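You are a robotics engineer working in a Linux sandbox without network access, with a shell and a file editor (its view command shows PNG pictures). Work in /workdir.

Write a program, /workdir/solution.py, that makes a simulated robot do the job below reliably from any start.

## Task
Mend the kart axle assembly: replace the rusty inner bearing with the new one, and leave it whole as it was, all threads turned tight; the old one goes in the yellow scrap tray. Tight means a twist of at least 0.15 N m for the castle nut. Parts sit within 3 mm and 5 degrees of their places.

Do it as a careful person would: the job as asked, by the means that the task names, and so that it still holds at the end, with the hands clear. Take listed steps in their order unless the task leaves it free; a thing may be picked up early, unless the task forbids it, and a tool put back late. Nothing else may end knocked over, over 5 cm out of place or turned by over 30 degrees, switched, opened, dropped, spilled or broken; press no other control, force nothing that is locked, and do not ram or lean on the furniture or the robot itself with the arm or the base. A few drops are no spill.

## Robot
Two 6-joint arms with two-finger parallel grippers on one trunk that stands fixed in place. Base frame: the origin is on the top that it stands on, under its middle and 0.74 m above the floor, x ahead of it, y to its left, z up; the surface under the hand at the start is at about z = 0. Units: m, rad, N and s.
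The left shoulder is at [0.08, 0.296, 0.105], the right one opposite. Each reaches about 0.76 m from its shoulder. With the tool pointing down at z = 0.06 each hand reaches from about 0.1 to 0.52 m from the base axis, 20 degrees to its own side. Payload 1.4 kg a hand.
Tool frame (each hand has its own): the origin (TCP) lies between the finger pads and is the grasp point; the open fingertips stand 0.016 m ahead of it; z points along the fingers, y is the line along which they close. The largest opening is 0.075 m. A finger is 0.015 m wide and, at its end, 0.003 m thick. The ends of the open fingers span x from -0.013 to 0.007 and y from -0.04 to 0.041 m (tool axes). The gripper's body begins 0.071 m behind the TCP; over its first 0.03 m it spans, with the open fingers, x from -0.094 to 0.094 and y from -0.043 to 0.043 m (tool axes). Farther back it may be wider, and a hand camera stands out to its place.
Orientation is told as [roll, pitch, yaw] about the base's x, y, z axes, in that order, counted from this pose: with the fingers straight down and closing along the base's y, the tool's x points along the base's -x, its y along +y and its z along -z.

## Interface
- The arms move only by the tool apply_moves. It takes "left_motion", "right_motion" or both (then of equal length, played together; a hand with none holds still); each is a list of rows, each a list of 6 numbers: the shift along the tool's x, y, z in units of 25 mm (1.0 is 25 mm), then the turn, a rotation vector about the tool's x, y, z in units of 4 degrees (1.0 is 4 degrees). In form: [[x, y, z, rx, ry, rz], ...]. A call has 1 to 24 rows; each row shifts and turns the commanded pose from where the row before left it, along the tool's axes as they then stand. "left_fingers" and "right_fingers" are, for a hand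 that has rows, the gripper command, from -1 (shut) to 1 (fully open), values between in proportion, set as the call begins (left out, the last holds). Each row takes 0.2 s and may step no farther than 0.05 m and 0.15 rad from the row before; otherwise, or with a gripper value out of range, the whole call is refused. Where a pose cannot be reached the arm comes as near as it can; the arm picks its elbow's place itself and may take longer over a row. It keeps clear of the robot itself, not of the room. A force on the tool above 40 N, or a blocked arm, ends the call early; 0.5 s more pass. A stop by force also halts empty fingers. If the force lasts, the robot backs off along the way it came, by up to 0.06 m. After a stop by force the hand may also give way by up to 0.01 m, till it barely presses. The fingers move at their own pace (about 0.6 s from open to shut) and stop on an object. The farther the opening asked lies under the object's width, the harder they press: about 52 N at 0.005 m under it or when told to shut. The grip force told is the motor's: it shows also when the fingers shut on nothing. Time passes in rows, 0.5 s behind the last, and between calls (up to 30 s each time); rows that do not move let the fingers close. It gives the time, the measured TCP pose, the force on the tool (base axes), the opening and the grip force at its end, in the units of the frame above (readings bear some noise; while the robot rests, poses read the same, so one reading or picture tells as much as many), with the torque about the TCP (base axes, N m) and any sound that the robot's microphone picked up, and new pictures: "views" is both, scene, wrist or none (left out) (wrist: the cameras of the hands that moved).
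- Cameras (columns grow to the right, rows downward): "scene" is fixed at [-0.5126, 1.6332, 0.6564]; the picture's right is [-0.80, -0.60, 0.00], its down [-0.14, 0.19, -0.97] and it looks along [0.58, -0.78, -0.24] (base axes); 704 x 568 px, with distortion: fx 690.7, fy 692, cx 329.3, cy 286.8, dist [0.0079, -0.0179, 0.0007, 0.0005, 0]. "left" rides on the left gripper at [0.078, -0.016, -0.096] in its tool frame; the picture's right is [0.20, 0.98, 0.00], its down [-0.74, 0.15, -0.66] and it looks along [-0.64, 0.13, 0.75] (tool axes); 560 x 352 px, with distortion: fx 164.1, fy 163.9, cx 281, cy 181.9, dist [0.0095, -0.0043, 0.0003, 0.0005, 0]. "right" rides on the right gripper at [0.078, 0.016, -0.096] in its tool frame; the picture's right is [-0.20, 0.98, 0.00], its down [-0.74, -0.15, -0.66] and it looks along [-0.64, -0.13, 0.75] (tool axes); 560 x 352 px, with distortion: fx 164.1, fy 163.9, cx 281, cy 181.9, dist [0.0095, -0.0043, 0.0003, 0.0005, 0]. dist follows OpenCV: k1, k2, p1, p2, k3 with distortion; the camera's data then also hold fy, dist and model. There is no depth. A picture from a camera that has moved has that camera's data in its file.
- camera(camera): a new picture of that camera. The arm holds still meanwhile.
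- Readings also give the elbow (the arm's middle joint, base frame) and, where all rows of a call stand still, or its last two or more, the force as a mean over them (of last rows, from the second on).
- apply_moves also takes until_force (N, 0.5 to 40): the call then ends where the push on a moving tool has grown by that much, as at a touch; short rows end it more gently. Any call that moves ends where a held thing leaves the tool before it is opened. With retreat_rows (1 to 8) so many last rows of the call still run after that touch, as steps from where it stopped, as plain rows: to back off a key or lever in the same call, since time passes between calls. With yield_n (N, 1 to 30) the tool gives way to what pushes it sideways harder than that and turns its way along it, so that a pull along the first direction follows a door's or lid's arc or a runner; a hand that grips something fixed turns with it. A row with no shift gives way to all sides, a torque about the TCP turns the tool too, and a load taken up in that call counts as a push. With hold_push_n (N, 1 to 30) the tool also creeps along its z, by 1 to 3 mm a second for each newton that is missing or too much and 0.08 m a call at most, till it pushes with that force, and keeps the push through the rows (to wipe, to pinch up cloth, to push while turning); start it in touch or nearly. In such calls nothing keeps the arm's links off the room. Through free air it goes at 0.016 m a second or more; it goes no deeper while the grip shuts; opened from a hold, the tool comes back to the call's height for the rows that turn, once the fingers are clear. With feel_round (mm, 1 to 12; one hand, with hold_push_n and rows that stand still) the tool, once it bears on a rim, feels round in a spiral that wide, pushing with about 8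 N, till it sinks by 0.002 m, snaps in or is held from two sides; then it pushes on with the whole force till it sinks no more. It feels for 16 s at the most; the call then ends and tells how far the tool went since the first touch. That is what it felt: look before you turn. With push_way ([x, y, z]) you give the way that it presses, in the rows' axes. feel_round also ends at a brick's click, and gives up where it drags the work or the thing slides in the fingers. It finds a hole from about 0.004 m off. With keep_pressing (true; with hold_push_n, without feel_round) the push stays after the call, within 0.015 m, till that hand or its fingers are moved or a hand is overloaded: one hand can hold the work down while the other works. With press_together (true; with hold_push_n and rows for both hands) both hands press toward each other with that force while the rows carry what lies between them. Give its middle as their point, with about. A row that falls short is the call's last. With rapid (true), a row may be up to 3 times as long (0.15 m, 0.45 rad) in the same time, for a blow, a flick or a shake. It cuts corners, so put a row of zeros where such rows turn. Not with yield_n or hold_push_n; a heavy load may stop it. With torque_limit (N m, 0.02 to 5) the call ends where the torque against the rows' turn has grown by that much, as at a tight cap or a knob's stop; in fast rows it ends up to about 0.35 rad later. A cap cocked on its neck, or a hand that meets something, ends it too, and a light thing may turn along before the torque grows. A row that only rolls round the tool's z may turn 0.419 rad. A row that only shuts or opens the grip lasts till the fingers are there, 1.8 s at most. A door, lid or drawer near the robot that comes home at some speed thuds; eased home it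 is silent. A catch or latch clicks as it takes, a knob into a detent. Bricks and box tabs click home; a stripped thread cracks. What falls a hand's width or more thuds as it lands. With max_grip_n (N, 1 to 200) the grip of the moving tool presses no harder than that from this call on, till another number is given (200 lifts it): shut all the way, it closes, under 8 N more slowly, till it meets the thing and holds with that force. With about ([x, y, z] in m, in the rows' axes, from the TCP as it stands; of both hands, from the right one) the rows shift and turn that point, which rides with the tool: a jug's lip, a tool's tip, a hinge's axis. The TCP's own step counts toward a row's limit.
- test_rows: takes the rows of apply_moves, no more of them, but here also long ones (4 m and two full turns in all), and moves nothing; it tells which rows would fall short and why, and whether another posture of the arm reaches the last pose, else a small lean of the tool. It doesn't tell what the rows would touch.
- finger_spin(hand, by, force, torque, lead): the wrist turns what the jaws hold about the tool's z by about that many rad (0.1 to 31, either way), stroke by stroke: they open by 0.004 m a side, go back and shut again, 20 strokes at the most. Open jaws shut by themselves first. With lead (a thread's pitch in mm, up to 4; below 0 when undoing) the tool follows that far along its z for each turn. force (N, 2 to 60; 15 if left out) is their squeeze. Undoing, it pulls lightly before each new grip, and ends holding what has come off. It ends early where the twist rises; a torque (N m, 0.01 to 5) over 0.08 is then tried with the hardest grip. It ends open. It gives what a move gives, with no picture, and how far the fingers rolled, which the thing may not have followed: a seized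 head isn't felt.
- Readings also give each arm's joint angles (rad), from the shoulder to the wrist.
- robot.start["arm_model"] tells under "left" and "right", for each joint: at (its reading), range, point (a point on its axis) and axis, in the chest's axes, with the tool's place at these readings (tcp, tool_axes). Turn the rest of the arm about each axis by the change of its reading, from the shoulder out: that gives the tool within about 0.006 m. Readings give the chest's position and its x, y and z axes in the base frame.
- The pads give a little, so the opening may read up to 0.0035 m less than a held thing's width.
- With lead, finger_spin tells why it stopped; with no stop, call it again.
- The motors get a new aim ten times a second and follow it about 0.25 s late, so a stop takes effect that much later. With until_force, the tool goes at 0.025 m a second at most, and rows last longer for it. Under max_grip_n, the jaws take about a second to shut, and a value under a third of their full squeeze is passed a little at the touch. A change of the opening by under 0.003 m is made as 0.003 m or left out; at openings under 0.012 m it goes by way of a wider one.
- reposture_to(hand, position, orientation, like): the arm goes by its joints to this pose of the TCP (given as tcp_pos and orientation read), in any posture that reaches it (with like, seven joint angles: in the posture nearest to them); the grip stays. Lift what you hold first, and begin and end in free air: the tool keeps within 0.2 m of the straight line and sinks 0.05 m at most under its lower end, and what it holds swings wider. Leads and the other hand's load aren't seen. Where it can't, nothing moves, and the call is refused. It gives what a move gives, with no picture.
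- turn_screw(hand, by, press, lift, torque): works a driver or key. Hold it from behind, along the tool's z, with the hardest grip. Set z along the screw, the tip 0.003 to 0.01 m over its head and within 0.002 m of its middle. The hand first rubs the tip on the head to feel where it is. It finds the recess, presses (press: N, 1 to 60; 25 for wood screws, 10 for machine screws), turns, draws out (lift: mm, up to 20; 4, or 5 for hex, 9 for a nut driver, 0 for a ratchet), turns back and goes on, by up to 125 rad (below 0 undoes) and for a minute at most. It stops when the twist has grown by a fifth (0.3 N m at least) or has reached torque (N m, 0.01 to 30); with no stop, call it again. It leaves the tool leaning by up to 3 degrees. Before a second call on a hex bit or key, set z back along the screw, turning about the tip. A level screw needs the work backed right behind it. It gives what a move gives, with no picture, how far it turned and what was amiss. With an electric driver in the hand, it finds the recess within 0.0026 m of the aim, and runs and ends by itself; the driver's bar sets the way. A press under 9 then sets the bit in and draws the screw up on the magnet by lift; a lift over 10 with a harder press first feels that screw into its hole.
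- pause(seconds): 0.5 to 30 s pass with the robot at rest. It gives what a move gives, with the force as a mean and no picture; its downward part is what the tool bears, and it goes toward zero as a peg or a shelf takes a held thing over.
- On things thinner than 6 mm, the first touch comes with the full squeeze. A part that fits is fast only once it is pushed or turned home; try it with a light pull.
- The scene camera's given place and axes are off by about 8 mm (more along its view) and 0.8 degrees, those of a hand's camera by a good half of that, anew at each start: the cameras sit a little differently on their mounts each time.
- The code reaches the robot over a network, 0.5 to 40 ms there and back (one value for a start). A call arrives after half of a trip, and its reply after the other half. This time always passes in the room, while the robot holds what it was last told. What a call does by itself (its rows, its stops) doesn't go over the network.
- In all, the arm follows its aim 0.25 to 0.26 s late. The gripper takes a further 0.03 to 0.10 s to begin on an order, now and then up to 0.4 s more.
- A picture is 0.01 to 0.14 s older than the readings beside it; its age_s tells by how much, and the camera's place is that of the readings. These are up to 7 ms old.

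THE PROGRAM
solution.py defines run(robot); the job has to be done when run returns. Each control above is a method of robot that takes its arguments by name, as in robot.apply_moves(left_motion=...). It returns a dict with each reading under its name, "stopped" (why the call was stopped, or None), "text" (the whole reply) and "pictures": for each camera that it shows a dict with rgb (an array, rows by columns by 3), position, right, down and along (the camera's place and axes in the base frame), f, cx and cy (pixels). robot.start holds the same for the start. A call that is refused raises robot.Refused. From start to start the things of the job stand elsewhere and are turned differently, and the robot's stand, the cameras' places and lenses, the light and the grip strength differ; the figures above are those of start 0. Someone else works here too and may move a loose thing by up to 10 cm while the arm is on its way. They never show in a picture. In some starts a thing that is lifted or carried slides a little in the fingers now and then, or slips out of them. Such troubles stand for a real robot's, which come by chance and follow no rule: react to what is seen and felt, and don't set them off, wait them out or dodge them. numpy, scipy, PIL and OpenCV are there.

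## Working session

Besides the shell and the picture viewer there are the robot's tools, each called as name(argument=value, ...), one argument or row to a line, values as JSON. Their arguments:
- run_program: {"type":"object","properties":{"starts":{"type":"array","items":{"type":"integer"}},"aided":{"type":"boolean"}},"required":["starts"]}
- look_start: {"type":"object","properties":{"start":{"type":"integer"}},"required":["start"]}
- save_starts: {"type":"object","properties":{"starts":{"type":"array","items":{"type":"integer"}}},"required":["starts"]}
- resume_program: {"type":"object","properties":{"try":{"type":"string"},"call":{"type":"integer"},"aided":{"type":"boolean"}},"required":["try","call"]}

Start 0 reads:
time: 0.0
left_tcp_pos: [0.3878, 0.2186, 0.1276]
left_orientation: [-0.004, 0.005, 0.004]
left_force: [0.2, 0.1, 0.9]
left_ft_torque: [0.02, -0.04, 0.04]
left_gripper_width: 0.0749
left_gripper_force: 0.1
left_joint angles: [0.213, 0.431, 0.0, 1.288, 1.426, 1.566, 0.216]
left_elbow: [0.187, 0.2718, 0.3451]
right_tcp_pos: [0.3989, -0.2964, 0.12]
right_orientation: [0.007, 0.024, 0.0]
right_force: [-0.2, 0.3, -0.1]
right_ft_torque: [0.04, 0.0, -0.01]
right_gripper_width: 0.0749
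right_gripper_force: 0.2
right_joint angles: [0.007, 0.457, 0.0, 1.283, 1.424, 1.564, 0.007]
right_elbow: [0.197, -0.299, 0.342]
chest position: [0.0, 0.0001, 0.1049]
chest axes: [[1.0, 0.0, 0.0], [0.0, 1.0, 0.0], [0.0, 0.0, 1.0]]
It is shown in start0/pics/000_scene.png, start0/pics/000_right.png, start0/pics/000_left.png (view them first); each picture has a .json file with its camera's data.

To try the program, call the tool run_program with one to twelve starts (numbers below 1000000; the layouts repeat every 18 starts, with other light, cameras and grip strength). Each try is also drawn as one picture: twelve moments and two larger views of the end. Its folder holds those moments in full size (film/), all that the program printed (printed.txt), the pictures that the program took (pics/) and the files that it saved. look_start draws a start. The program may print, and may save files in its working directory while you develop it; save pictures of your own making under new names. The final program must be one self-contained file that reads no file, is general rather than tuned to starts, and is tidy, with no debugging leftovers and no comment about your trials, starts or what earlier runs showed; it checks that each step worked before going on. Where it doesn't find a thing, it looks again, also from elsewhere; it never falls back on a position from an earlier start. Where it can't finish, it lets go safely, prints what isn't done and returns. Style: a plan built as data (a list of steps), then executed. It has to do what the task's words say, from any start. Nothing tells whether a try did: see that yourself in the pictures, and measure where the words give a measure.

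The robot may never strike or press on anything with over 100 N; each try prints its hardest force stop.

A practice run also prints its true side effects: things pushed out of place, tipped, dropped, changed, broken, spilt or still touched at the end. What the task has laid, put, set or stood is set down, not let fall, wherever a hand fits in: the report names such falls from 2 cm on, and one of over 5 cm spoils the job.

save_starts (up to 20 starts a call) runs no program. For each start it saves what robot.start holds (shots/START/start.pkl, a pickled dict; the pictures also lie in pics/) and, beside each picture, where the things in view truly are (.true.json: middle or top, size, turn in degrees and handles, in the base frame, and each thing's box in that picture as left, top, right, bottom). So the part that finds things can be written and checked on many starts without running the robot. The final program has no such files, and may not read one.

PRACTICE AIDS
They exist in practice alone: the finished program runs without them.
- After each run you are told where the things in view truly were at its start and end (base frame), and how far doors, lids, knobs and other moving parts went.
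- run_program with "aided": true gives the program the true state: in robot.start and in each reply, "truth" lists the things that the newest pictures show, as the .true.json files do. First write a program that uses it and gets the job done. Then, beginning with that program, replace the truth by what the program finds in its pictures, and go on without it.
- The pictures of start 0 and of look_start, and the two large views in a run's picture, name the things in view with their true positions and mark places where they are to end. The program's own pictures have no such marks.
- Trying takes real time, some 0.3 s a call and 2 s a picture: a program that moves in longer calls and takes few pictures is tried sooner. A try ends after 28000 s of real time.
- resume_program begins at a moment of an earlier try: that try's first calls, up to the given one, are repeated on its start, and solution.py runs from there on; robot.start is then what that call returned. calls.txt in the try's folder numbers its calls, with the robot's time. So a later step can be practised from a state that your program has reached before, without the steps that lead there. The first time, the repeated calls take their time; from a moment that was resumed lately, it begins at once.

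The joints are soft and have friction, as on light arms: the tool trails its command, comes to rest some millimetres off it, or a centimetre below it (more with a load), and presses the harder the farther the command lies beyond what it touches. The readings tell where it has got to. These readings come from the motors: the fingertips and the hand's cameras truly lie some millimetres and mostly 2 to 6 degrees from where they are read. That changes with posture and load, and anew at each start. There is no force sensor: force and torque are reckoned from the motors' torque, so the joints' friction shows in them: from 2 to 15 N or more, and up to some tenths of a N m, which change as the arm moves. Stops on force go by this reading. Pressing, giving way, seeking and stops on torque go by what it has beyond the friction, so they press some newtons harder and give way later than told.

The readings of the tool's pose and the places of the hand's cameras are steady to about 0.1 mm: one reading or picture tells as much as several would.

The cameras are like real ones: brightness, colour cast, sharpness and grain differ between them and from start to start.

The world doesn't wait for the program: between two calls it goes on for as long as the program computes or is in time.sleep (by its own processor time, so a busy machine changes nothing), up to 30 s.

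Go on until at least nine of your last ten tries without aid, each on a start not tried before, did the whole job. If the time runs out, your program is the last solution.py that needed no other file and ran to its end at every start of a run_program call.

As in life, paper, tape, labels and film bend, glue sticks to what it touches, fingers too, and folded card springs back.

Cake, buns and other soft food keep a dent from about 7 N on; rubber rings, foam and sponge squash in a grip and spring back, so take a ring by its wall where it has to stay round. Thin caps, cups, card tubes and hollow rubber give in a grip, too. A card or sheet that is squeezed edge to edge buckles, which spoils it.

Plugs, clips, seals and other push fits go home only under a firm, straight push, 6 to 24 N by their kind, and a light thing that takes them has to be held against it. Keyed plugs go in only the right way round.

```bash
cd /workdir; ls -laR . | head -50; cat start0/pics/*.json; nproc; free -g; python3 -c "import cv2, scipy, numpy; print(cv2.__version__, scipy.__version__, numpy.__version__)"
```

```text
.:
total 16
drwxr-xr-x  4 agent agent 4096 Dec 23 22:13 .
drwxr-xr-x 22 root  root  4096 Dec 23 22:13 ..
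drwxr-xr-x  2 agent agent 4096 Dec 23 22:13 pics
drwxr-xr-x  3 agent agent 4096 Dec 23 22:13 start0

./pics:
total 8
drwxr-xr-x 2 agent agent 4096 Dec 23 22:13 .
drwxr-xr-x 4 agent agent 4096 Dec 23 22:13 ..

./start0:
total 12
drwxr-xr-x 3 agent agent 4096 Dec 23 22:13 .
drwxr-xr-x 4 agent agent 4096 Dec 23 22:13 ..
drwxr-xr-x 2 agent agent 4096 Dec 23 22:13 pics

./start0/pics:
total 1056
drwxr-xr-x 2 agent agent   4096 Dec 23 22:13 .
drwxr-xr-x 3 agent agent   4096 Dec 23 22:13 ..
-rw-r--r-- 1 agent agent    275 Jan  1  1970 000_left.json
-rw-r--r-- 1 agent agent 249180 Jan  1  1970 000_left.png
-rw-r--r-- 1 agent agent    277 Jan  1  1970 000_right.json
-rw-r--r-- 1 agent agent 234812 Jan  1  1970 000_right.png
-rw-r--r-- 1 agent agent    277 Jan  1  1970 000_scene.json
-rw-r--r-- 1 agent agent 572988 Jan  1  1970 000_scene.png
{"position": [0.3107, 0.2037, 0.2249], "right": [-0.206, 0.9785, -0.0025], "down": [0.7408, 0.1576, 0.6529], "along": [0.6393, 0.1327, -0.7574], "f": 164.1, "cx": 281.0, "cy": 181.9, "fy": 163.9, "dist": [0.0095, -0.0043, 0.0003, 0.0005, 0], "model": "radial", "age_s": 0.03}{"position": [0.323, -0.2794, 0.2196], "right": [0.2028, 0.9792, 0.0014], "down": [0.7532, -0.1569, 0.6389], "along": [0.6258, -0.1285, -0.7693], "f": 164.1, "cx": 281.0, "cy": 181.9, "fy": 163.9, "dist": [0.0095, -0.0043, 0.0003, 0.0005, 0], "model": "radial", "age_s": 0.041}{"position": [-0.5126, 1.6332, 0.6564], "right": [-0.8008, -0.5989, 0.0], "down": [-0.1428, 0.191, -0.9711], "along": [0.5816, -0.7777, -0.2385], "f": 690.7, "cx": 329.3, "cy": 286.8, "fy": 692.0, "dist": [0.0079, -0.0179, 0.0007, 0.0005, 0], "model": "radial", "age_s": 0.099}2
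               total        used        free      shared  buff/cache   available
Mem:               3           0           3           0           0           3
Swap:              0           0           0
4.12.0 1.16.1 2.3.5
```

View /workdir/start0/pics/000_scene.png

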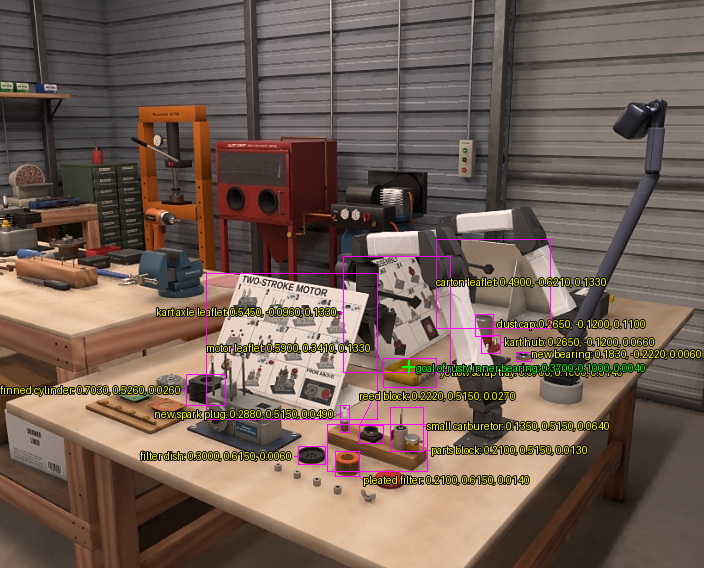

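View /workdir/start0/pics/000_right.png

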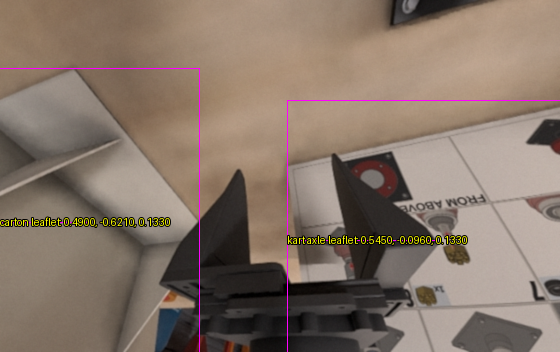

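View /workdir/start0/pics/000_left.png

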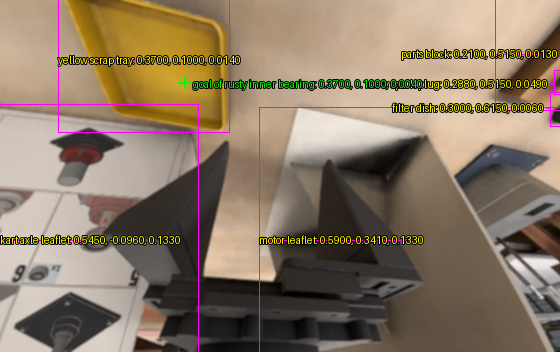

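save_starts(
  starts=[0,1,2,3,4,5,6,7,8,9,10,11,12,13,14,15,16,17],
)

```text
shots/0: start.pkl, pics/000_scene.true.json, pics/000_right.true.json, pics/000_left.true.json
shots/1: start.pkl, pics/000_scene.true.json, pics/000_right.true.json, pics/000_left.true.json
shots/2: start.pkl, pics/000_scene.true.json, pics/000_right.true.json, pics/000_left.true.json
shots/3: start.pkl, pics/000_scene.true.json, pics/000_right.true.json, pics/000_left.true.json
shots/4: start.pkl, pics/000_scene.true.json, pics/000_right.true.json, pics/000_left.true.json
shots/5: start.pkl, pics/000_scene.true.json, pics/000_right.true.json, pics/000_left.true.json
shots/6: start.pkl, pics/000_scene.true.json, pics/000_right.true.json, pics/000_left.true.json
shots/7: start.pkl, pics/000_scene.true.json, pics/000_right.true.json, pics/000_left.true.json
shots/8: start.pkl, pics/000_scene.true.json, pics/000_right.true.json, pics/000_left.true.json
shots/9: start.pkl, pics/000_scene.true.json, pics/000_right.true.json, pics/000_left.true.json
shots/10: start.pkl, pics/000_scene.true.json, pics/000_right.true.json, pics/000_left.true.json
shots/11: start.pkl, pics/000_scene.true.json, pics/000_right.true.json, pics/000_left.true.json
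shots/12: start.pkl, pics/000_scene.true.json, pics/000_right.true.json, pics/000_left.true.json
shots/13: start.pkl, pics/000_scene.true.json, pics/000_right.true.json, pics/000_left.true.json
shots/14: start.pkl, pics/000_scene.true.json, pics/000_right.true.json, pics/000_left.true.json
shots/15: start.pkl, pics/000_scene.true.json, pics/000_right.true.json, pics/000_left.true.json
shots/16: start.pkl, pics/000_scene.true.json, pics/000_right.true.json, pics/000_left.true.json
shots/17: start.pkl, pics/000_scene.true.json, pics/000_right.true.json, pics/000_left.true.json
```

look_start(
  start=1,
)

```text
time: 0.0
left_tcp_pos: [0.3054, 0.2963, 0.1208]
left_orientation: [-0.007, 0.009, 0.0]
left_force: [-0.5, 0.0, 0.0]
left_ft_torque: [0.03, 0.0, 0.01]
left_gripper_width: 0.075
left_gripper_force: 0.0
left_joint angles: [0.009, 0.073, 0.0, 1.768, 1.309, 1.564, 0.009]
left_elbow: [0.0991, 0.2999, 0.3682]
right_tcp_pos: [0.3978, -0.2953, 0.1208]
right_orientation: [0.009, 0.024, 0.002]
right_force: [0.1, 1.6, -0.7]
right_ft_torque: [0.02, -0.02, -0.02]
right_gripper_width: 0.075
right_gripper_force: 0.1
right_joint angles: [0.009, 0.454, 0.0, 1.286, 1.424, 1.56, 0.007]
right_elbow: [0.1962, -0.2989, 0.342]
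chest position: [-0.0, -0.0002, 0.1049]
chest axes: [[1.0, 0.0, 0.0], [0.0, 1.0, 0.0], [0.0, 0.0, 1.0]]
head pan, tilt: [0.347, 1.138]
pictures: runs/002_start1/pics/000_scene.png, runs/002_start1/pics/000_right.png, runs/002_start1/pics/000_left.png
```

```bash
cd /workdir; ls; ls shots/0 shots/0/pics; cat shots/0/pics/*.true.json; python3 -c "
import pickle
d=pickle.load(open('shots/0/start.pkl','rb'))
for k,v in d.items():
    if k=='pictures':
        for c,p in v.items(): print(c,{a:(b if a!='rgb' else b.shape) for a,b in p.items()})
    else: print(k,':',v)
"
```

```text
pics
runs
shots
start0
shots/0:
pics
start.pkl

shots/0/pics:
000_left.json
000_left.png
000_left.true.json
000_right.json
000_right.png
000_right.true.json
000_scene.json
000_scene.png
000_scene.true.json
{"time_s": 0.0, "things": [{"name": "new bearing", "centre": [0.183, -0.222, 0.006], "size": [0.042, 0.042, 0.012], "yaw": 43.0, "tilt": 0, "foot_top_z": [0.0, 0.012]}, {"name": "kart hub", "centre": [0.265, -0.12, 0.066], "size": [0.1, 0.095, 0.055], "yaw": -90.0, "tilt": 0, "foot_top_z": [0.038, 0.093]}, {"name": "dust cap", "centre": [0.265, -0.12, 0.11], "size": [0.052, 0.052, 0.05], "yaw": -90.0, "tilt": 0, "foot_top_z": [0.085, 0.136]}, {"name": "yellow scrap tray", "top": [0.37, 0.1, 0.004], "size": [0.11, 0.09], "yaw": -90.0}, {"name": "yellow scrap tray", "centre": [0.37, 0.1, 0.014], "size": [0.12, 0.1, 0.028], "yaw": -90.0, "tilt": 0, "foot_top_z": [0.0, 0.028], "box": [58, -12, 229, 132]}, {"name": "kart axle leaflet", "centre": [0.545, -0.096, 0.133], "size": [0.42, 0.193, 0.265], "yaw": -87.0, "tilt": 0, "foot_top_z": [0.0, 0.265], "box": [-20, 104, 198, 376]}, {"name": "motor leaflet", "centre": [0.59, 0.341, 0.133], "size": [0.42, 0.193, 0.265], "yaw": 180.0, "tilt": 0, "foot_top_z":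 [0.0, 0.265], "box": [259, 107, 569, 376]}, {"name": "new spark plug", "centre": [0.288, 0.515, 0.049], "size": [0.018, 0.016, 0.066], "yaw": 180.0, "tilt": 0, "foot_top_z": [0.016, 0.082], "box": [554, 70, 583, 94]}, {"name": "carton leaflet", "centre": [0.49, -0.621, 0.133], "size": [0.42, 0.193, 0.265], "yaw": 0.0, "tilt": 0, "foot_top_z": [0.0, 0.265]}, {"name": "reed block", "centre": [0.222, 0.515, 0.027], "size": [0.042, 0.036, 0.041], "yaw": 180.0, "tilt": 0, "foot_top_z": [0.006, 0.047]}, {"name": "parts block", "centre": [0.21, 0.515, 0.013], "size": [0.21, 0.06, 0.026], "yaw": 180.0, "tilt": 0, "foot_top_z": [0.0, 0.026], "box": [495, -3, 584, 110]}, {"name": "small carburetor", "centre": [0.135, 0.515, 0.064], "size": [0.071, 0.03, 0.095], "yaw": 180.0, "tilt": 0, "foot_top_z": [0.016, 0.111]}, {"name": "filter dish", "centre": [0.3, 0.615, 0.006], "size": [0.056, 0.056, 0.011], "yaw": 180.0, "tilt": 0, "foot_top_z": [0.0, 0.011], "box": [550, 92, 584, 126]}, {"name": "finned cylinder", "centre": [0.703, 0.526, 0.026], "size": [0.094, 0.058, 0.052], "yaw": -174.0, "tilt": 0, "foot_top_z": [0.0, 0.052]}, {"name": "pleated filter", "centre": [0.21, 0.615, 0.014], "size": [0.047, 0.045, 0.028], "yaw": 180.0, "tilt": 0, "foot_top_z": [0.0, 0.028]}]}{"time_s": 0.0, "things": [{"name": "new bearing", "centre": [0.183, -0.222, 0.006], "size": [0.042, 0.042, 0.012], "yaw": 43.0, "tilt": 0, "foot_top_z": [0.0, 0.012]}, {"name": "kart hub", "centre": [0.265, -0.12, 0.066], "size": [0.1, 0.095, 0.055], "yaw": -90.0, "tilt": 0, "foot_top_z": [0.038, 0.093]}, {"name": "dust cap", "centre": [0.265, -0.12, 0.11], "size": [0.052, 0.052, 0.05], "yaw": -90.0, "tilt": 0, "foot_top_z": [0.085, 0.136]}, {"name": "yellow scrap tray", "top": [0.37, 0.1, 0.004], "size": [0.11, 0.09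], "yaw": -90.0}, {"name": "yellow scrap tray", "centre": [0.37, 0.1, 0.014], "size": [0.12, 0.1, 0.028], "yaw": -90.0, "tilt": 0, "foot_top_z": [0.0, 0.028]}, {"name": "kart axle leaflet", "centre": [0.545, -0.096, 0.133], "size": [0.42, 0.193, 0.265], "yaw": -87.0, "tilt": 0, "foot_top_z": [0.0, 0.265], "box": [287, 100, 583, 376]}, {"name": "motor leaflet", "centre": [0.59, 0.341, 0.133], "size": [0.42, 0.193, 0.265], "yaw": 180.0, "tilt": 0, "foot_top_z": [0.0, 0.265]}, {"name": "new spark plug", "centre": [0.288, 0.515, 0.049], "size": [0.018, 0.016, 0.066], "yaw": 180.0, "tilt": 0, "foot_top_z": [0.016, 0.082]}, {"name": "carton leaflet", "centre": [0.49, -0.621, 0.133], "size": [0.42, 0.193, 0.265], "yaw": 0.0, "tilt": 0, "foot_top_z": [0.0, 0.265], "box": [-18, 68, 199, 376]}, {"name": "reed block", "centre": [0.222, 0.515, 0.027], "size": [0.042, 0.036, 0.041], "yaw": 180.0, "tilt": 0, "foot_top_z": [0.006, 0.047]}, {"name": "parts block", "centre": [0.21, 0.515, 0.013], "size": [0.21, 0.06, 0.026], "yaw": 180.0, "tilt": 0, "foot_top_z": [0.0, 0.026]}, {"name": "small carburetor", "centre": [0.135, 0.515, 0.064], "size": [0.071, 0.03, 0.095], "yaw": 180.0, "tilt": 0, "foot_top_z": [0.016, 0.111]}, {"name": "filter dish", "centre": [0.3, 0.615, 0.006], "size": [0.056, 0.056, 0.011], "yaw": 180.0, "tilt": 0, "foot_top_z": [0.0, 0.011]}, {"name": "finned cylinder", "centre": [0.703, 0.526, 0.026], "size": [0.094, 0.058, 0.052], "yaw": -174.0, "tilt": 0, "foot_top_z": [0.0, 0.052]}, {"name": "pleated filter", "centre": [0.21, 0.615, 0.014], "size": [0.047, 0.045, 0.028], "yaw": 180.0, "tilt": 0, "foot_top_z": [0.0, 0.028]}]}{"time_s": 0.0, "things": [{"name": "new bearing", "centre": [0.183, -0.222, 0.006], "size": [0.042, 0.042, 0.012], "yaw": 43.0, "tilt": 0, "foot_top_z":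 [0.0, 0.012], "box": [516, 352, 531, 361]}, {"name": "kart hub", "centre": [0.265, -0.12, 0.066], "size": [0.1, 0.095, 0.055], "yaw": -90.0, "tilt": 0, "foot_top_z": [0.038, 0.093], "box": [481, 335, 500, 353]}, {"name": "dust cap", "centre": [0.265, -0.12, 0.11], "size": [0.052, 0.052, 0.05], "yaw": -90.0, "tilt": 0, "foot_top_z": [0.085, 0.136], "box": [475, 314, 493, 336]}, {"name": "yellow scrap tray", "top": [0.37, 0.1, 0.004], "size": [0.11, 0.09], "yaw": -90.0}, {"name": "yellow scrap tray", "centre": [0.37, 0.1, 0.014], "size": [0.12, 0.1, 0.028], "yaw": -90.0, "tilt": 0, "foot_top_z": [0.0, 0.028], "box": [383, 358, 436, 387]}, {"name": "kart axle leaflet", "centre": [0.545, -0.096, 0.133], "size": [0.42, 0.193, 0.265], "yaw": -87.0, "tilt": 0, "foot_top_z": [0.0, 0.265], "box": [343, 256, 450, 372]}, {"name": "motor leaflet", "centre": [0.59, 0.341, 0.133], "size": [0.42, 0.193, 0.265], "yaw": 180.0, "tilt": 0, "foot_top_z": [0.0, 0.265], "box": [206, 273, 377, 419]}, {"name": "new spark plug", "centre": [0.288, 0.515, 0.049], "size": [0.018, 0.016, 0.066], "yaw": 180.0, "tilt": 0, "foot_top_z": [0.016, 0.082], "box": [340, 405, 349, 432]}, {"name": "carton leaflet", "centre": [0.49, -0.621, 0.133], "size": [0.42, 0.193, 0.265], "yaw": 0.0, "tilt": 0, "foot_top_z": [0.0, 0.265], "box": [436, 239, 550, 328]}, {"name": "reed block", "centre": [0.222, 0.515, 0.027], "size": [0.042, 0.036, 0.041], "yaw": 180.0, "tilt": 0, "foot_top_z": [0.006, 0.047], "box": [359, 425, 383, 443]}, {"name": "parts block", "centre": [0.21, 0.515, 0.013], "size": [0.21, 0.06, 0.026], "yaw": 180.0, "tilt": 0, "foot_top_z": [0.0, 0.026], "box": [327, 424, 427, 471]}, {"name": "small carburetor", "centre": [0.135, 0.515, 0.064], "size": [0.071, 0.03, 0.095], "yaw": 180.0, "tilt": 0, "foot_top_z":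 [0.016, 0.111], "box": [390, 407, 423, 451]}, {"name": "filter dish", "centre": [0.3, 0.615, 0.006], "size": [0.056, 0.056, 0.011], "yaw": 180.0, "tilt": 0, "foot_top_z": [0.0, 0.011], "box": [298, 446, 325, 464]}, {"name": "finned cylinder", "centre": [0.703, 0.526, 0.026], "size": [0.094, 0.058, 0.052], "yaw": -174.0, "tilt": 0, "foot_top_z": [0.0, 0.052], "box": [186, 374, 225, 405]}, {"name": "pleated filter", "centre": [0.21, 0.615, 0.014], "size": [0.047, 0.045, 0.028], "yaw": 180.0, "tilt": 0, "foot_top_z": [0.0, 0.028], "box": [335, 451, 359, 476]}]}stopped : None
text : time: 0.0
left_tcp_pos: [0.3878, 0.2186, 0.1276]
left_orientation: [-0.004, 0.005, 0.004]
left_force: [0.2, 0.1, 0.9]
left_ft_torque: [0.02, -0.04, 0.04]
left_gripper_width: 0.0749
left_gripper_force: 0.1
left_joint angles: [0.213, 0.431, 0.0, 1.288, 1.426, 1.566, 0.216]
left_elbow: [0.187, 0.2718, 0.3451]
right_tcp_pos: [0.3989, -0.2964, 0.12]
right_orientation: [0.007, 0.024, 0.0]
right_force: [-0.2, 0.3, -0.1]
right_ft_torque: [0.04, 0.0, -0.01]
right_gripper_width: 0.0749
right_gripper_force: 0.2
right_joint angles: [0.007, 0.457, 0.0, 1.283, 1.424, 1.564, 0.007]
right_elbow: [0.197, -0.299, 0.342]
chest position: [0.0, 0.0001, 0.1049]
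chest axes: [[1.0, 0.0, 0.0], [0.0, 1.0, 0.0], [0.0, 0.0, 1.0]]
time : 0.0
left_tcp_pos : [0.3878, 0.2186, 0.1276]
left_orientation : [-0.004, 0.005, 0.004]
left_force : [0.2, 0.1, 0.9]
left_ft_torque : [0.02, -0.04, 0.04]
left_gripper_width : 0.0749
left_gripper_force : 0.1
left_joint angles : [0.213, 0.431, 0.0, 1.288, 1.426, 1.566, 0.216]
left_elbow : [0.187, 0.2718, 0.3451]
right_tcp_pos : [0.3989, -0.2964, 0.12]
right_orientation : [0.007, 0.024, 0.0]
right_force : [-0.2, 0.3, -0.1]
right_ft_torque : [0.04, 0.0, -0.01]
right_gripper_width : 0.0749
right_gripper_force : 0.2
right_joint angles : [0.007, 0.457, 0.0, 1.283, 1.424, 1.564, 0.007]
right_elbow : [0.197, -0.299, 0.342]
chest position : [0.0, 0.0001, 0.1049]
chest axes : [[1.0, 0.0, 0.0], [0.0, 1.0, 0.0], [0.0, 0.0, 1.0]]
scene {'position': array([-0.5126,  1.6332,  0.6564]), 'right': array([-0.8008, -0.5989,  0.    ]), 'down': array([-0.1428,  0.191 , -0.9711]), 'along': array([ 0.5816, -0.7777, -0.2385]), 'f': 690.7, 'cx': 329.3, 'cy': 286.8, 'fy': 692.0, 'dist': array([ 0.0079, -0.0179,  0.0007,  0.0005,  0.    ]), 'model': 'radial', 'age_s': 0.099, 'rgb': (568, 704, 3)}
right {'position': array([ 0.323 , -0.2794,  0.2196]), 'right': array([0.2028, 0.9792, 0.0014]), 'down': array([ 0.7532, -0.1569,  0.6389]), 'along': array([ 0.6258, -0.1285, -0.7693]), 'f': 164.1, 'cx': 281.0, 'cy': 181.9, 'fy': 163.9, 'dist': array([ 0.0095, -0.0043,  0.0003,  0.0005,  0.    ]), 'model': 'radial', 'age_s': 0.041, 'rgb': (352, 560, 3)}
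left {'position': array([0.3107, 0.2037, 0.2249]), 'right': array([-0.206 ,  0.9785, -0.0025]), 'down': array([0.7408, 0.1576, 0.6529]), 'along': array([ 0.6393,  0.1327, -0.7574]), 'f': 164.1, 'cx': 281.0, 'cy': 181.9, 'fy': 163.9, 'dist': array([ 0.0095, -0.0043,  0.0003,  0.0005,  0.    ]), 'model': 'radial', 'age_s': 0.03, 'rgb': (352, 560, 3)}
arm_model : {'left': {'at': [0.21345, 0.43162, 0.0, 1.2877, 1.42663, 1.56626, 0.21677], 'range': [[-2.58309, 3.01942], [-1.53589, 2.05949], [0.0, 0.0], [0.03491, 3.05433], [-1.53589, 1.53589], [0.03491, 3.10669], [-2.05949, 2.05949]], 'point': [[0.06, 0.3, -0.0409], [0.0795, 0.2957, 0.0], [0.0795, 0.2957, 0.0], [0.1875, 0.2723, 0.2398], [0.433, 0.2192, 0.2629], [0.4713, 0.2109, 0.1887], [0.4325, 0.2191, 0.1536]], 'axis': [[0.0, 0.0, -1.0], [0.2118, 0.9773, 0.0], [0.0, 0.0, 0.0], [0.2118, 0.9773, 0.0], [0.2118, 0.9773, 0.0], [0.9773, -0.2118, -0.0044], [0.0053, 0.0036, 1.0]], 'slides': [False, False, False, False, False, False, False], 'tcp': [0.3878, 0.2185, 0.0228], 'tool_axes': [[-1.0, -0.0033, 0.0053], [-0.0034, 1.0, -0.0036], [-0.0053, -0.0036, -1.0]]}, 'right': {'at': [0.00698, 0.45797, 0.0, 1.28334, 1.42384, 1.56434, 0.00663], 'range': [[-2.58309, 3.01942], [-1.53589, 2.05949], [0.0, 0.0], [0.03491, 3.05433], [-1.53589, 1.53589], [0.03491, 3.10669], [-2.05949, 2.05949]], 'point': [[0.06, -0.3, -0.0409], [0.08, -0.2998, 0.0], [0.08, -0.2998, 0.0], [0.1967, -0.299, 0.2368], [0.4483, -0.2973, 0.2544], [0.4861, -0.297, 0.1795], [0.4458, -0.2971, 0.1451]], 'axis': [[0.0, 0.0, 1.0], [-0.0069, 1.0, 0.0], [0.0, 0.0, 0.0], [-0.0069, 1.0, 0.0], [-0.0069, 1.0, 0.0], [-0.9997, -0.0069, 0.0236], [-0.0236, 0.0062, -0.9997]], 'slides': [False, False, False, False, False, False, False], 'tcp': [0.3987, -0.2963, 0.0152], 'tool_axes': [[-0.9997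, -0.0003, 0.0236], [-0.0002, 1.0, 0.0062], [-0.0236, 0.0062, -0.9997]]}}
```

View /workdir/runs/002_start1/pics/000_scene.png

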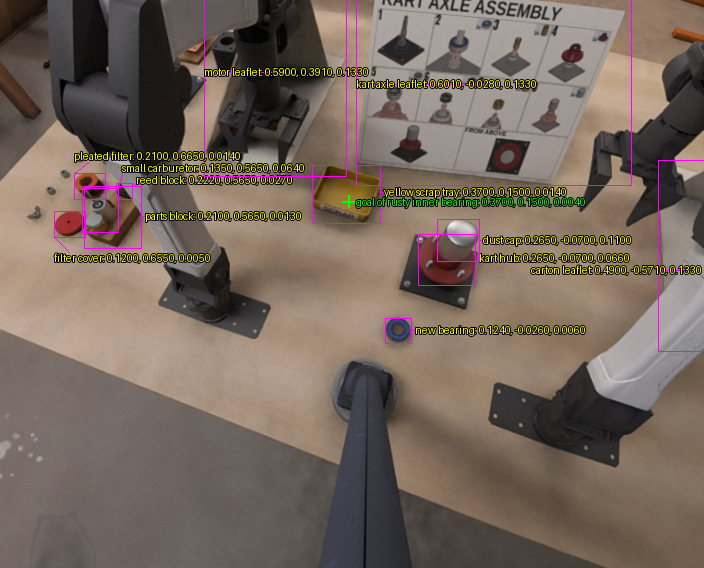

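```bash
cd /workdir; mkdir -p tmp; cat > tmp/ov.py <<'E'
import pickle, json, numpy as np, cv2
ims=[]
for s in range(18):
    d=pickle.load(open(f'shots/{s}/start.pkl','rb'))
    t=json.load(open(f'shots/{s}/pics/000_scene.true.json'))['things']
    p=d['pictures']['scene']
    print('==',s,'L',d['left_tcp_pos'],'R',d['right_tcp_pos'],'cam',p['position'],p['along'],p['f'],p['rgb'].shape, list(d['pictures']), d['pictures']['left']['f'],d['pictures']['left']['rgb'].shape, d.get('head pan, tilt'), d['chest position'])
    for x in t:
        if 'centre' in x and any(k in x['name'] for k in ['bearing','hub','cap','tray','leaflet','nut','wash','spac','axle']):
            print('    ',x['name'],x['centre'],x['yaw'], 'vis' if 'box' in x else '')
    print('     others:',[(x['name'],x.get('centre',[0,0])[:2]) for x in t if not any(k in x['name'] for k in ['bearing','hub','cap','tray','leaflet','nut','wash','spac','axle'])][:3])
    im=cv2.resize(p['rgb'][:,:,::-1],(528,426))
    cv2.putText(im,str(s),(10,30),0,1,(0,255,255),2)
    ims.append(im)
for k in range(2):
    cv2.imwrite(f'tmp/ov{k}.png',np.vstack([np.hstack(ims[k*9+i*3:k*9+i*3+3]) for i in range(3)]))
E
python3 tmp/ov.py
```

```text
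== 0 L [0.3878, 0.2186, 0.1276] R [0.3989, -0.2964, 0.12] cam [-0.5126  1.6332  0.6564] [ 0.5816 -0.7777 -0.2385] 690.7 (568, 704, 3) ['scene', 'right', 'left'] 164.1 (352, 560, 3) None [0.0, 0.0001, 0.1049]
     new bearing [0.183, -0.222, 0.006] 43.0 vis
     kart hub [0.265, -0.12, 0.066] -90.0 vis
     dust cap [0.265, -0.12, 0.11] -90.0 vis
     yellow scrap tray [0.37, 0.1, 0.014] -90.0 vis
     kart axle leaflet [0.545, -0.096, 0.133] -87.0 vis
     motor leaflet [0.59, 0.341, 0.133] 180.0 vis
     carton leaflet [0.49, -0.621, 0.133] 0.0 vis
     others: [('new spark plug', [0.288, 0.515]), ('reed block', [0.222, 0.515]), ('parts block', [0.21, 0.515])]
== 1 L [0.3054, 0.2963, 0.1208] R [0.3978, -0.2953, 0.1208] cam [-0.099   0.022   0.6133] [ 0.3948  0.1428 -0.9076] 352.2 (568, 704, 3) ['scene', 'right', 'left'] 164.1 (352, 560, 3) [0.347, 1.138] [-0.0, -0.0002, 0.1049]
     new bearing [0.124, -0.026, 0.006] 114.0 vis
     kart hub [0.265, -0.07, 0.066] -90.0 vis
     dust cap [0.265, -0.07, 0.11] -90.0 vis
     yellow scrap tray [0.37, 0.15, 0.014] -90.0 vis
     carton leaflet [0.49, -0.571, 0.133] 0.0 vis
     motor leaflet [0.59, 0.391, 0.133] 180.0 vis
     kart axle leaflet [0.601, -0.028, 0.133] -79.0 vis
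     others: [('new spark plug', [0.288, 0.565]), ('reed block', [0.222, 0.565]), ('parts block', [0.21, 0.565])]
== 2 L [0.3967, 0.2957, 0.1153] R [0.3973, -0.2958, 0.1206] cam [-0.0868 -0.0044  0.6209] [ 0.5159 -0.0309 -0.8561] 362.9 (568, 704, 3) ['scene', 'right', 'left'] 164.1 (352, 560, 3) [-0.059, 1.028] [-0.0001, 0.0, 0.1049]
     new bearing [0.43, -0.232, 0.006] 141.0 vis
     kart hub [0.315, 0.03, 0.066] -90.0 vis
     dust cap [0.315, 0.03, 0.11] -90.0 vis
     yellow scrap tray [0.42, 0.25, 0.014] -90.0 vis
     carton leaflet [0.54, -0.471, 0.133] 0.0 vis
     motor leaflet [0.64, 0.491, 0.133] 180.0 vis
     kart axle leaflet [0.62, 0.001, 0.133] -97.0 vis
     others: [('new spark plug', [0.338, 0.665]), ('reed block', [0.272, 0.665]), ('label feeder', [0.23, -0.654])]
== 3 L [0.3952, 0.2963, 0.1183] R [0.3973, -0.2959, 0.1208] cam [-0.0895 -0.0103  0.6189] [ 0.4873 -0.0707 -0.8704] 328.7 (568, 704, 3) ['scene', 'right', 'left'] 164.1 (352, 560, 3) [-0.145, 1.056] [0.0, 0.0, 0.1051]
     new bearing [0.105, 0.057, 0.006] 74.0 vis
     kart hub [0.165, -0.07, 0.066] -90.0 vis
     dust cap [0.165, -0.07, 0.11] -90.0 vis
     motor leaflet [0.49, 0.394, 0.133] 180.0 vis
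     yellow scrap tray [0.27, 0.15, 0.014] -90.0 vis
     carton leaflet [0.39, -0.571, 0.133] 0.0 vis
     kart axle leaflet [0.512, -0.008, 0.133] -108.0 vis
     others: [('new spark plug', [0.188, 0.565]), ('finned cylinder', [0.603, 0.576]), ('reed block', [0.122, 0.565])]
== 4 L [0.3975, 0.2967, 0.1195] R [0.3967, -0.2963, 0.1208] cam [-0.1196 -1.3541  0.6054] [ 0.5305  0.7902 -0.3068] 606.5 (568, 704, 3) ['scene', 'right', 'left'] 164.1 (352, 560, 3) None [-0.0, 0.0, 0.105]
     new bearing [0.351, -0.28, 0.006] -118.0 vis
     kart hub [0.315, -0.07, 0.066] -90.0 vis
     dust cap [0.315, -0.07, 0.11] -90.0 vis
     yellow scrap tray [0.42, 0.15, 0.014] -90.0 vis
     motor leaflet [0.645, 0.398, 0.133] 179.0 vis
     carton leaflet [0.54, -0.571, 0.133] 0.0 vis
     kart axle leaflet [0.625, -0.028, 0.133] -90.0 vis
     others: [('new spark plug', [0.338, 0.565]), ('reed block', [0.272, 0.565]), ('parts block', [0.26, 0.565])]
== 5 L [0.3958, 0.2961, 0.1151] R [0.3976, -0.296, 0.1208] cam [-0.0727 -0.0016  0.6383] [ 0.6879 -0.0123 -0.7257] 382.6 (568, 704, 3) ['scene', 'right', 'left'] 164.1 (352, 560, 3) [-0.017, 0.812] [0.0001, 0.0001, 0.105]
     new bearing [0.378, -0.106, 0.006] -32.0 vis
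     kart hub [0.315, 0.03, 0.066] -90.0 vis
     dust cap [0.315, 0.03, 0.11] -90.0 vis
     yellow scrap tray [0.42, 0.25, 0.014] -90.0 vis
     carton leaflet [0.54, -0.471, 0.133] 0.0 vis
     motor leaflet [0.64, 0.491, 0.133] 180.0 vis
     kart axle leaflet [0.616, 0.038, 0.133] -83.0 vis
     others: [('new spark plug', [0.338, 0.665]), ('reed block', [0.272, 0.665]), ('label feeder', [0.23, -0.654])]
== 6 L [0.3954, 0.2963, 0.1207] R [0.3956, -0.2955, 0.1241] cam [-0.0937 -0.006   0.6147] [ 0.4364 -0.0393 -0.8989] 321.8 (568, 704, 3) ['scene', 'right', 'left'] 164.1 (352, 560, 3) [-0.089, 1.117] [-0.0001, -0.0, 0.105]
     new bearing [0.203, -0.173, 0.006] 59.0 vis
     kart hub [0.215, -0.02, 0.066] -90.0 vis
     dust cap [0.215, -0.02, 0.11] -90.0 vis
     yellow scrap tray [0.32, 0.2, 0.014] -90.0 vis
     motor leaflet [0.54, 0.441, 0.133] 180.0 vis
     carton leaflet [0.44, -0.521, 0.133] 0.0 vis
     kart axle leaflet [0.52, -0.041, 0.133] -98.0 vis
     others: [('new spark plug', [0.238, 0.615]), ('reed block', [0.172, 0.615]), ('parts block', [0.16, 0.615])]
== 7 L [0.3888, 0.2184, 0.1465] R [0.3954, -0.2962, 0.1232] cam [-0.0725 -0.017   0.6413] [ 0.6996 -0.1357 -0.7015] 400.2 (568, 704, 3) ['scene', 'right', 'left'] 164.1 (352, 560, 3) [-0.192, 0.777] [0.0001, 0.0002, 0.105]
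     new bearing [0.435, -0.226, 0.006] -22.0 vis
     kart hub [0.315, -0.12, 0.066] -90.0 vis
     dust cap [0.315, -0.12, 0.11] -90.0 vis
     yellow scrap tray [0.42, 0.1, 0.014] -90.0 vis
     motor leaflet [0.64, 0.341, 0.133] 180.0 vis
     kart axle leaflet [0.588, -0.008, 0.133] -89.0 vis
     carton leaflet [0.54, -0.621, 0.133] 0.0 vis
     others: [('new spark plug', [0.338, 0.515]), ('reed block', [0.272, 0.515]), ('parts block', [0.26, 0.515])]
== 8 L [0.3974, 0.296, 0.1069] R [0.3972, -0.2962, 0.1205] cam [-1.5115  2.0105  0.8024] [ 0.7541 -0.6204 -0.2154] 807.9 (568, 704, 3) ['scene', 'right', 'left'] 164.1 (352, 560, 3) None [0.0, -0.0, 0.105]
     new bearing [0.39, -0.125, 0.006] -106.0 
     kart hub [0.315, -0.02, 0.066] -90.0 vis
     dust cap [0.315, -0.02, 0.11] -90.0 vis
     yellow scrap tray [0.42, 0.2, 0.014] -90.0 vis
     carton leaflet [0.54, -0.521, 0.133] 0.0 vis
     motor leaflet [0.64, 0.441, 0.133] 180.0 vis
     kart axle leaflet [0.634, 0.016, 0.133] -79.0 vis
     others: [('new spark plug', [0.338, 0.615]), ('reed block', [0.272, 0.615]), ('parts block', [0.26, 0.615])]
== 9 L [0.3974, 0.2958, 0.1155] R [0.3979, -0.2957, 0.1206] cam [-0.0964  0.0137  0.6134] [ 0.4121  0.0885 -0.9068] 400.7 (568, 704, 3) ['scene', 'right', 'left'] 164.1 (352, 560, 3) [0.211, 1.136] [-0.0001, -0.0002, 0.105]
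     new bearing [0.111, 0.151, 0.006] -5.0 vis
     kart hub [0.215, 0.03, 0.066] -90.0 vis
     dust cap [0.215, 0.03, 0.11] -90.0 vis
     yellow scrap tray [0.32, 0.25, 0.014] -90.0 vis
     carton leaflet [0.44, -0.471, 0.133] 0.0 vis
     kart axle leaflet [0.535, 0.087, 0.133] -103.0 vis
     motor leaflet [0.54, 0.491, 0.133] 180.0 vis
     others: [('new spark plug', [0.238, 0.665]), ('reed block', [0.172, 0.665])]
== 10 L [0.3949, 0.2964, 0.1155] R [0.3974, -0.2959, 0.1204] cam [-0.0718  0.0111  0.6409] [ 0.7041  0.0885 -0.7046] 340.8 (568, 704, 3) ['scene', 'right', 'left'] 164.1 (352, 560, 3) [0.126, 0.782] [0.0001, -0.0002, 0.1051]
     new bearing [0.292, -0.249, 0.006] -52.0 vis
     kart hub [0.315, -0.07, 0.066] -90.0 vis
     dust cap [0.315, -0.07, 0.11] -90.0 vis
     yellow scrap tray [0.42, 0.15, 0.014] -90.0 vis
     motor leaflet [0.665, 0.398, 0.133] 180.0 vis
     carton leaflet [0.54, -0.571, 0.133] 0.0 vis
     kart axle leaflet [0.633, 0.049, 0.133] -105.0 vis
     others: [('new spark plug', [0.338, 0.565]), ('reed block', [0.272, 0.565]), ('parts block', [0.26, 0.565])]
== 11 L [0.3982, 0.296, 0.1209] R [0.3966, -0.2959, 0.1209] cam [-0.5596  2.2682  0.9232] [ 0.5188 -0.8017 -0.297 ] 780.9 (568, 704, 3) ['scene', 'right', 'left'] 164.1 (352, 560, 3) None [-0.0, -0.0001, 0.1052]
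     kart hub [0.315, 0.03, 0.066] -90.0 vis
     dust cap [0.315, 0.03, 0.11] -90.0 vis
     yellow scrap tray [0.42, 0.25, 0.014] -90.0 vis
     carton leaflet [0.54, -0.471, 0.133] 0.0 vis
     kart axle leaflet [0.597, 0.044, 0.133] -94.0 vis
     motor leaflet [0.64, 0.491, 0.133] 180.0 vis
     others: [('new spark plug', [0.338, 0.665]), ('label feeder', [0.23, -0.654]), ('reed block', [0.272, 0.665])]
== 12 L [0.3963, 0.2961, 0.1155] R [0.3977, -0.2958, 0.1206] cam [-0.089   0.0329  0.6262] [ 0.5221  0.2422 -0.8178] 336.3 (568, 704, 3) ['scene', 'right', 'left'] 164.1 (352, 560, 3) [0.435, 0.958] [0.0001, 0.0001, 0.1049]
     new bearing [0.349, 0.128, 0.006] -52.0 vis
     kart hub [0.215, 0.03, 0.066] -90.0 vis
     dust cap [0.215, 0.03, 0.11] -90.0 vis
     yellow scrap tray [0.32, 0.25, 0.014] -90.0 vis
     carton leaflet [0.44, -0.471, 0.133] 0.0 vis
     kart axle leaflet [0.535, 0.13, 0.133] -82.0 vis
     motor leaflet [0.54, 0.491, 0.133] 180.0 vis
     others: [('new spark plug', [0.238, 0.665]), ('reed block', [0.172, 0.665]), ('parts block', [0.16, 0.665])]
== 13 L [0.3982, 0.2964, 0.117] R [0.3963, -0.2957, 0.1207] cam [-0.0924  0.0171  0.6174] [ 0.46    0.116  -0.8803] 342.7 (568, 704, 3) ['scene', 'right', 'left'] 164.1 (352, 560, 3) [0.248, 1.077] [0.0, 0.0001, 0.1051]
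     new bearing [0.379, -0.145, 0.006] -20.0 vis
     kart hub [0.265, -0.02, 0.066] -90.0 vis
     dust cap [0.265, -0.02, 0.11] -90.0 vis
     yellow scrap tray [0.37, 0.2, 0.014] -90.0 vis
     motor leaflet [0.59, 0.441, 0.133] 180.0 vis
     carton leaflet [0.49, -0.521, 0.133] 0.0 vis
     kart axle leaflet [0.605, 0.093, 0.133] -102.0 vis
     others: [('new spark plug', [0.288, 0.615]), ('reed block', [0.222, 0.615]), ('parts block', [0.21, 0.615])]
== 14 L [0.3888, 0.2189, 0.1496] R [0.398, -0.2962, 0.1201] cam [-0.0876 -0.0178  0.6222] [ 0.5162 -0.1266 -0.8471] 329.8 (568, 704, 3) ['scene', 'right', 'left'] 164.1 (352, 560, 3) [-0.241, 1.011] [-0.0001, 0.0, 0.105]
     new bearing [0.353, -0.287, 0.006] 77.0 vis
     kart hub [0.315, -0.12, 0.066] -90.0 vis
     dust cap [0.315, -0.12, 0.11] -90.0 vis
     yellow scrap tray [0.42, 0.1, 0.014] -90.0 vis
     motor leaflet [0.64, 0.341, 0.133] 180.0 vis
     kart axle leaflet [0.626, -0.046, 0.133] -98.0 vis
     carton leaflet [0.54, -0.621, 0.133] 0.0 vis
     others: [('new spark plug', [0.338, 0.515]), ('reed block', [0.272, 0.515]), ('parts block', [0.26, 0.515])]
== 15 L [0.3971, 0.2957, 0.1151] R [0.3978, -0.2962, 0.1205] cam [-0.089   0.0099  0.6192] [ 0.4926  0.0688 -0.8675] 328.4 (568, 704, 3) ['scene', 'right', 'left'] 164.1 (352, 560, 3) [0.14, 1.051] [-0.0, -0.0001, 0.105]
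     new bearing [0.283, -0.065, 0.006] 19.0 vis
     kart hub [0.265, 0.03, 0.066] -90.0 vis
     dust cap [0.265, 0.03, 0.11] -90.0 vis
     yellow scrap tray [0.37, 0.25, 0.014] -90.0 vis
     carton leaflet [0.49, -0.471, 0.133] 0.0 vis
     kart axle leaflet [0.582, 0.119, 0.133] -89.0 vis
     motor leaflet [0.59, 0.491, 0.133] 180.0 vis
     others: [('new spark plug', [0.288, 0.665]), ('small returns carton front top flap', [0.415, -0.691]), ('small returns carton left top flap', [0.38, -0.695])]
== 16 L [0.3875, 0.2178, 0.1246] R [0.3969, -0.296, 0.1208] cam [-0.0887 -0.0198  0.6214] [ 0.5054 -0.14   -0.8515] 380.9 (568, 704, 3) ['scene', 'right', 'left'] 164.1 (352, 560, 3) [-0.271, 1.019] [-0.0002, -0.0001, 0.105]
     new bearing [0.085, -0.146, 0.006] 140.0 vis
     kart hub [0.215, -0.12, 0.066] -90.0 vis
     dust cap [0.215, -0.12, 0.11] -90.0 vis
     yellow scrap tray [0.32, 0.1, 0.014] -90.0 vis
     motor leaflet [0.54, 0.341, 0.133] 180.0 vis
     kart axle leaflet [0.532, -0.031, 0.133] -78.0 vis
     carton leaflet [0.44, -0.621, 0.133] 0.0 vis
     others: [('new spark plug', [0.238, 0.515]), ('reed block', [0.172, 0.515]), ('parts block', [0.16, 0.515])]
== 17 L [0.3984, 0.2958, 0.1139] R [0.3976, -0.2957, 0.1203] cam [-0.0761  0.0305  0.6416] [ 0.6713  0.244  -0.6999] 320.0 (568, 704, 3) ['scene', 'right', 'left'] 164.1 (352, 560, 3) [0.349, 0.775] [-0.0, -0.0002, 0.105]
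     new bearing [0.417, -0.163, 0.006] -120.0 vis
     kart hub [0.315, 0.08, 0.066] -90.0 vis
     dust cap [0.315, 0.08, 0.11] -90.0 vis
     yellow scrap tray [0.42, 0.3, 0.014] -90.0 vis
     carton leaflet [0.54, -0.421, 0.133] 0.0 vis
     kart axle leaflet [0.635, 0.062, 0.133] -84.0 vis
     motor leaflet [0.64, 0.541, 0.133] 180.0 vis
     others: [('label feeder', [0.23, -0.604]), ('small returns carton back top flap', [0.615, -0.641]), ('new spark plug', [0.338, 0.715])]
```

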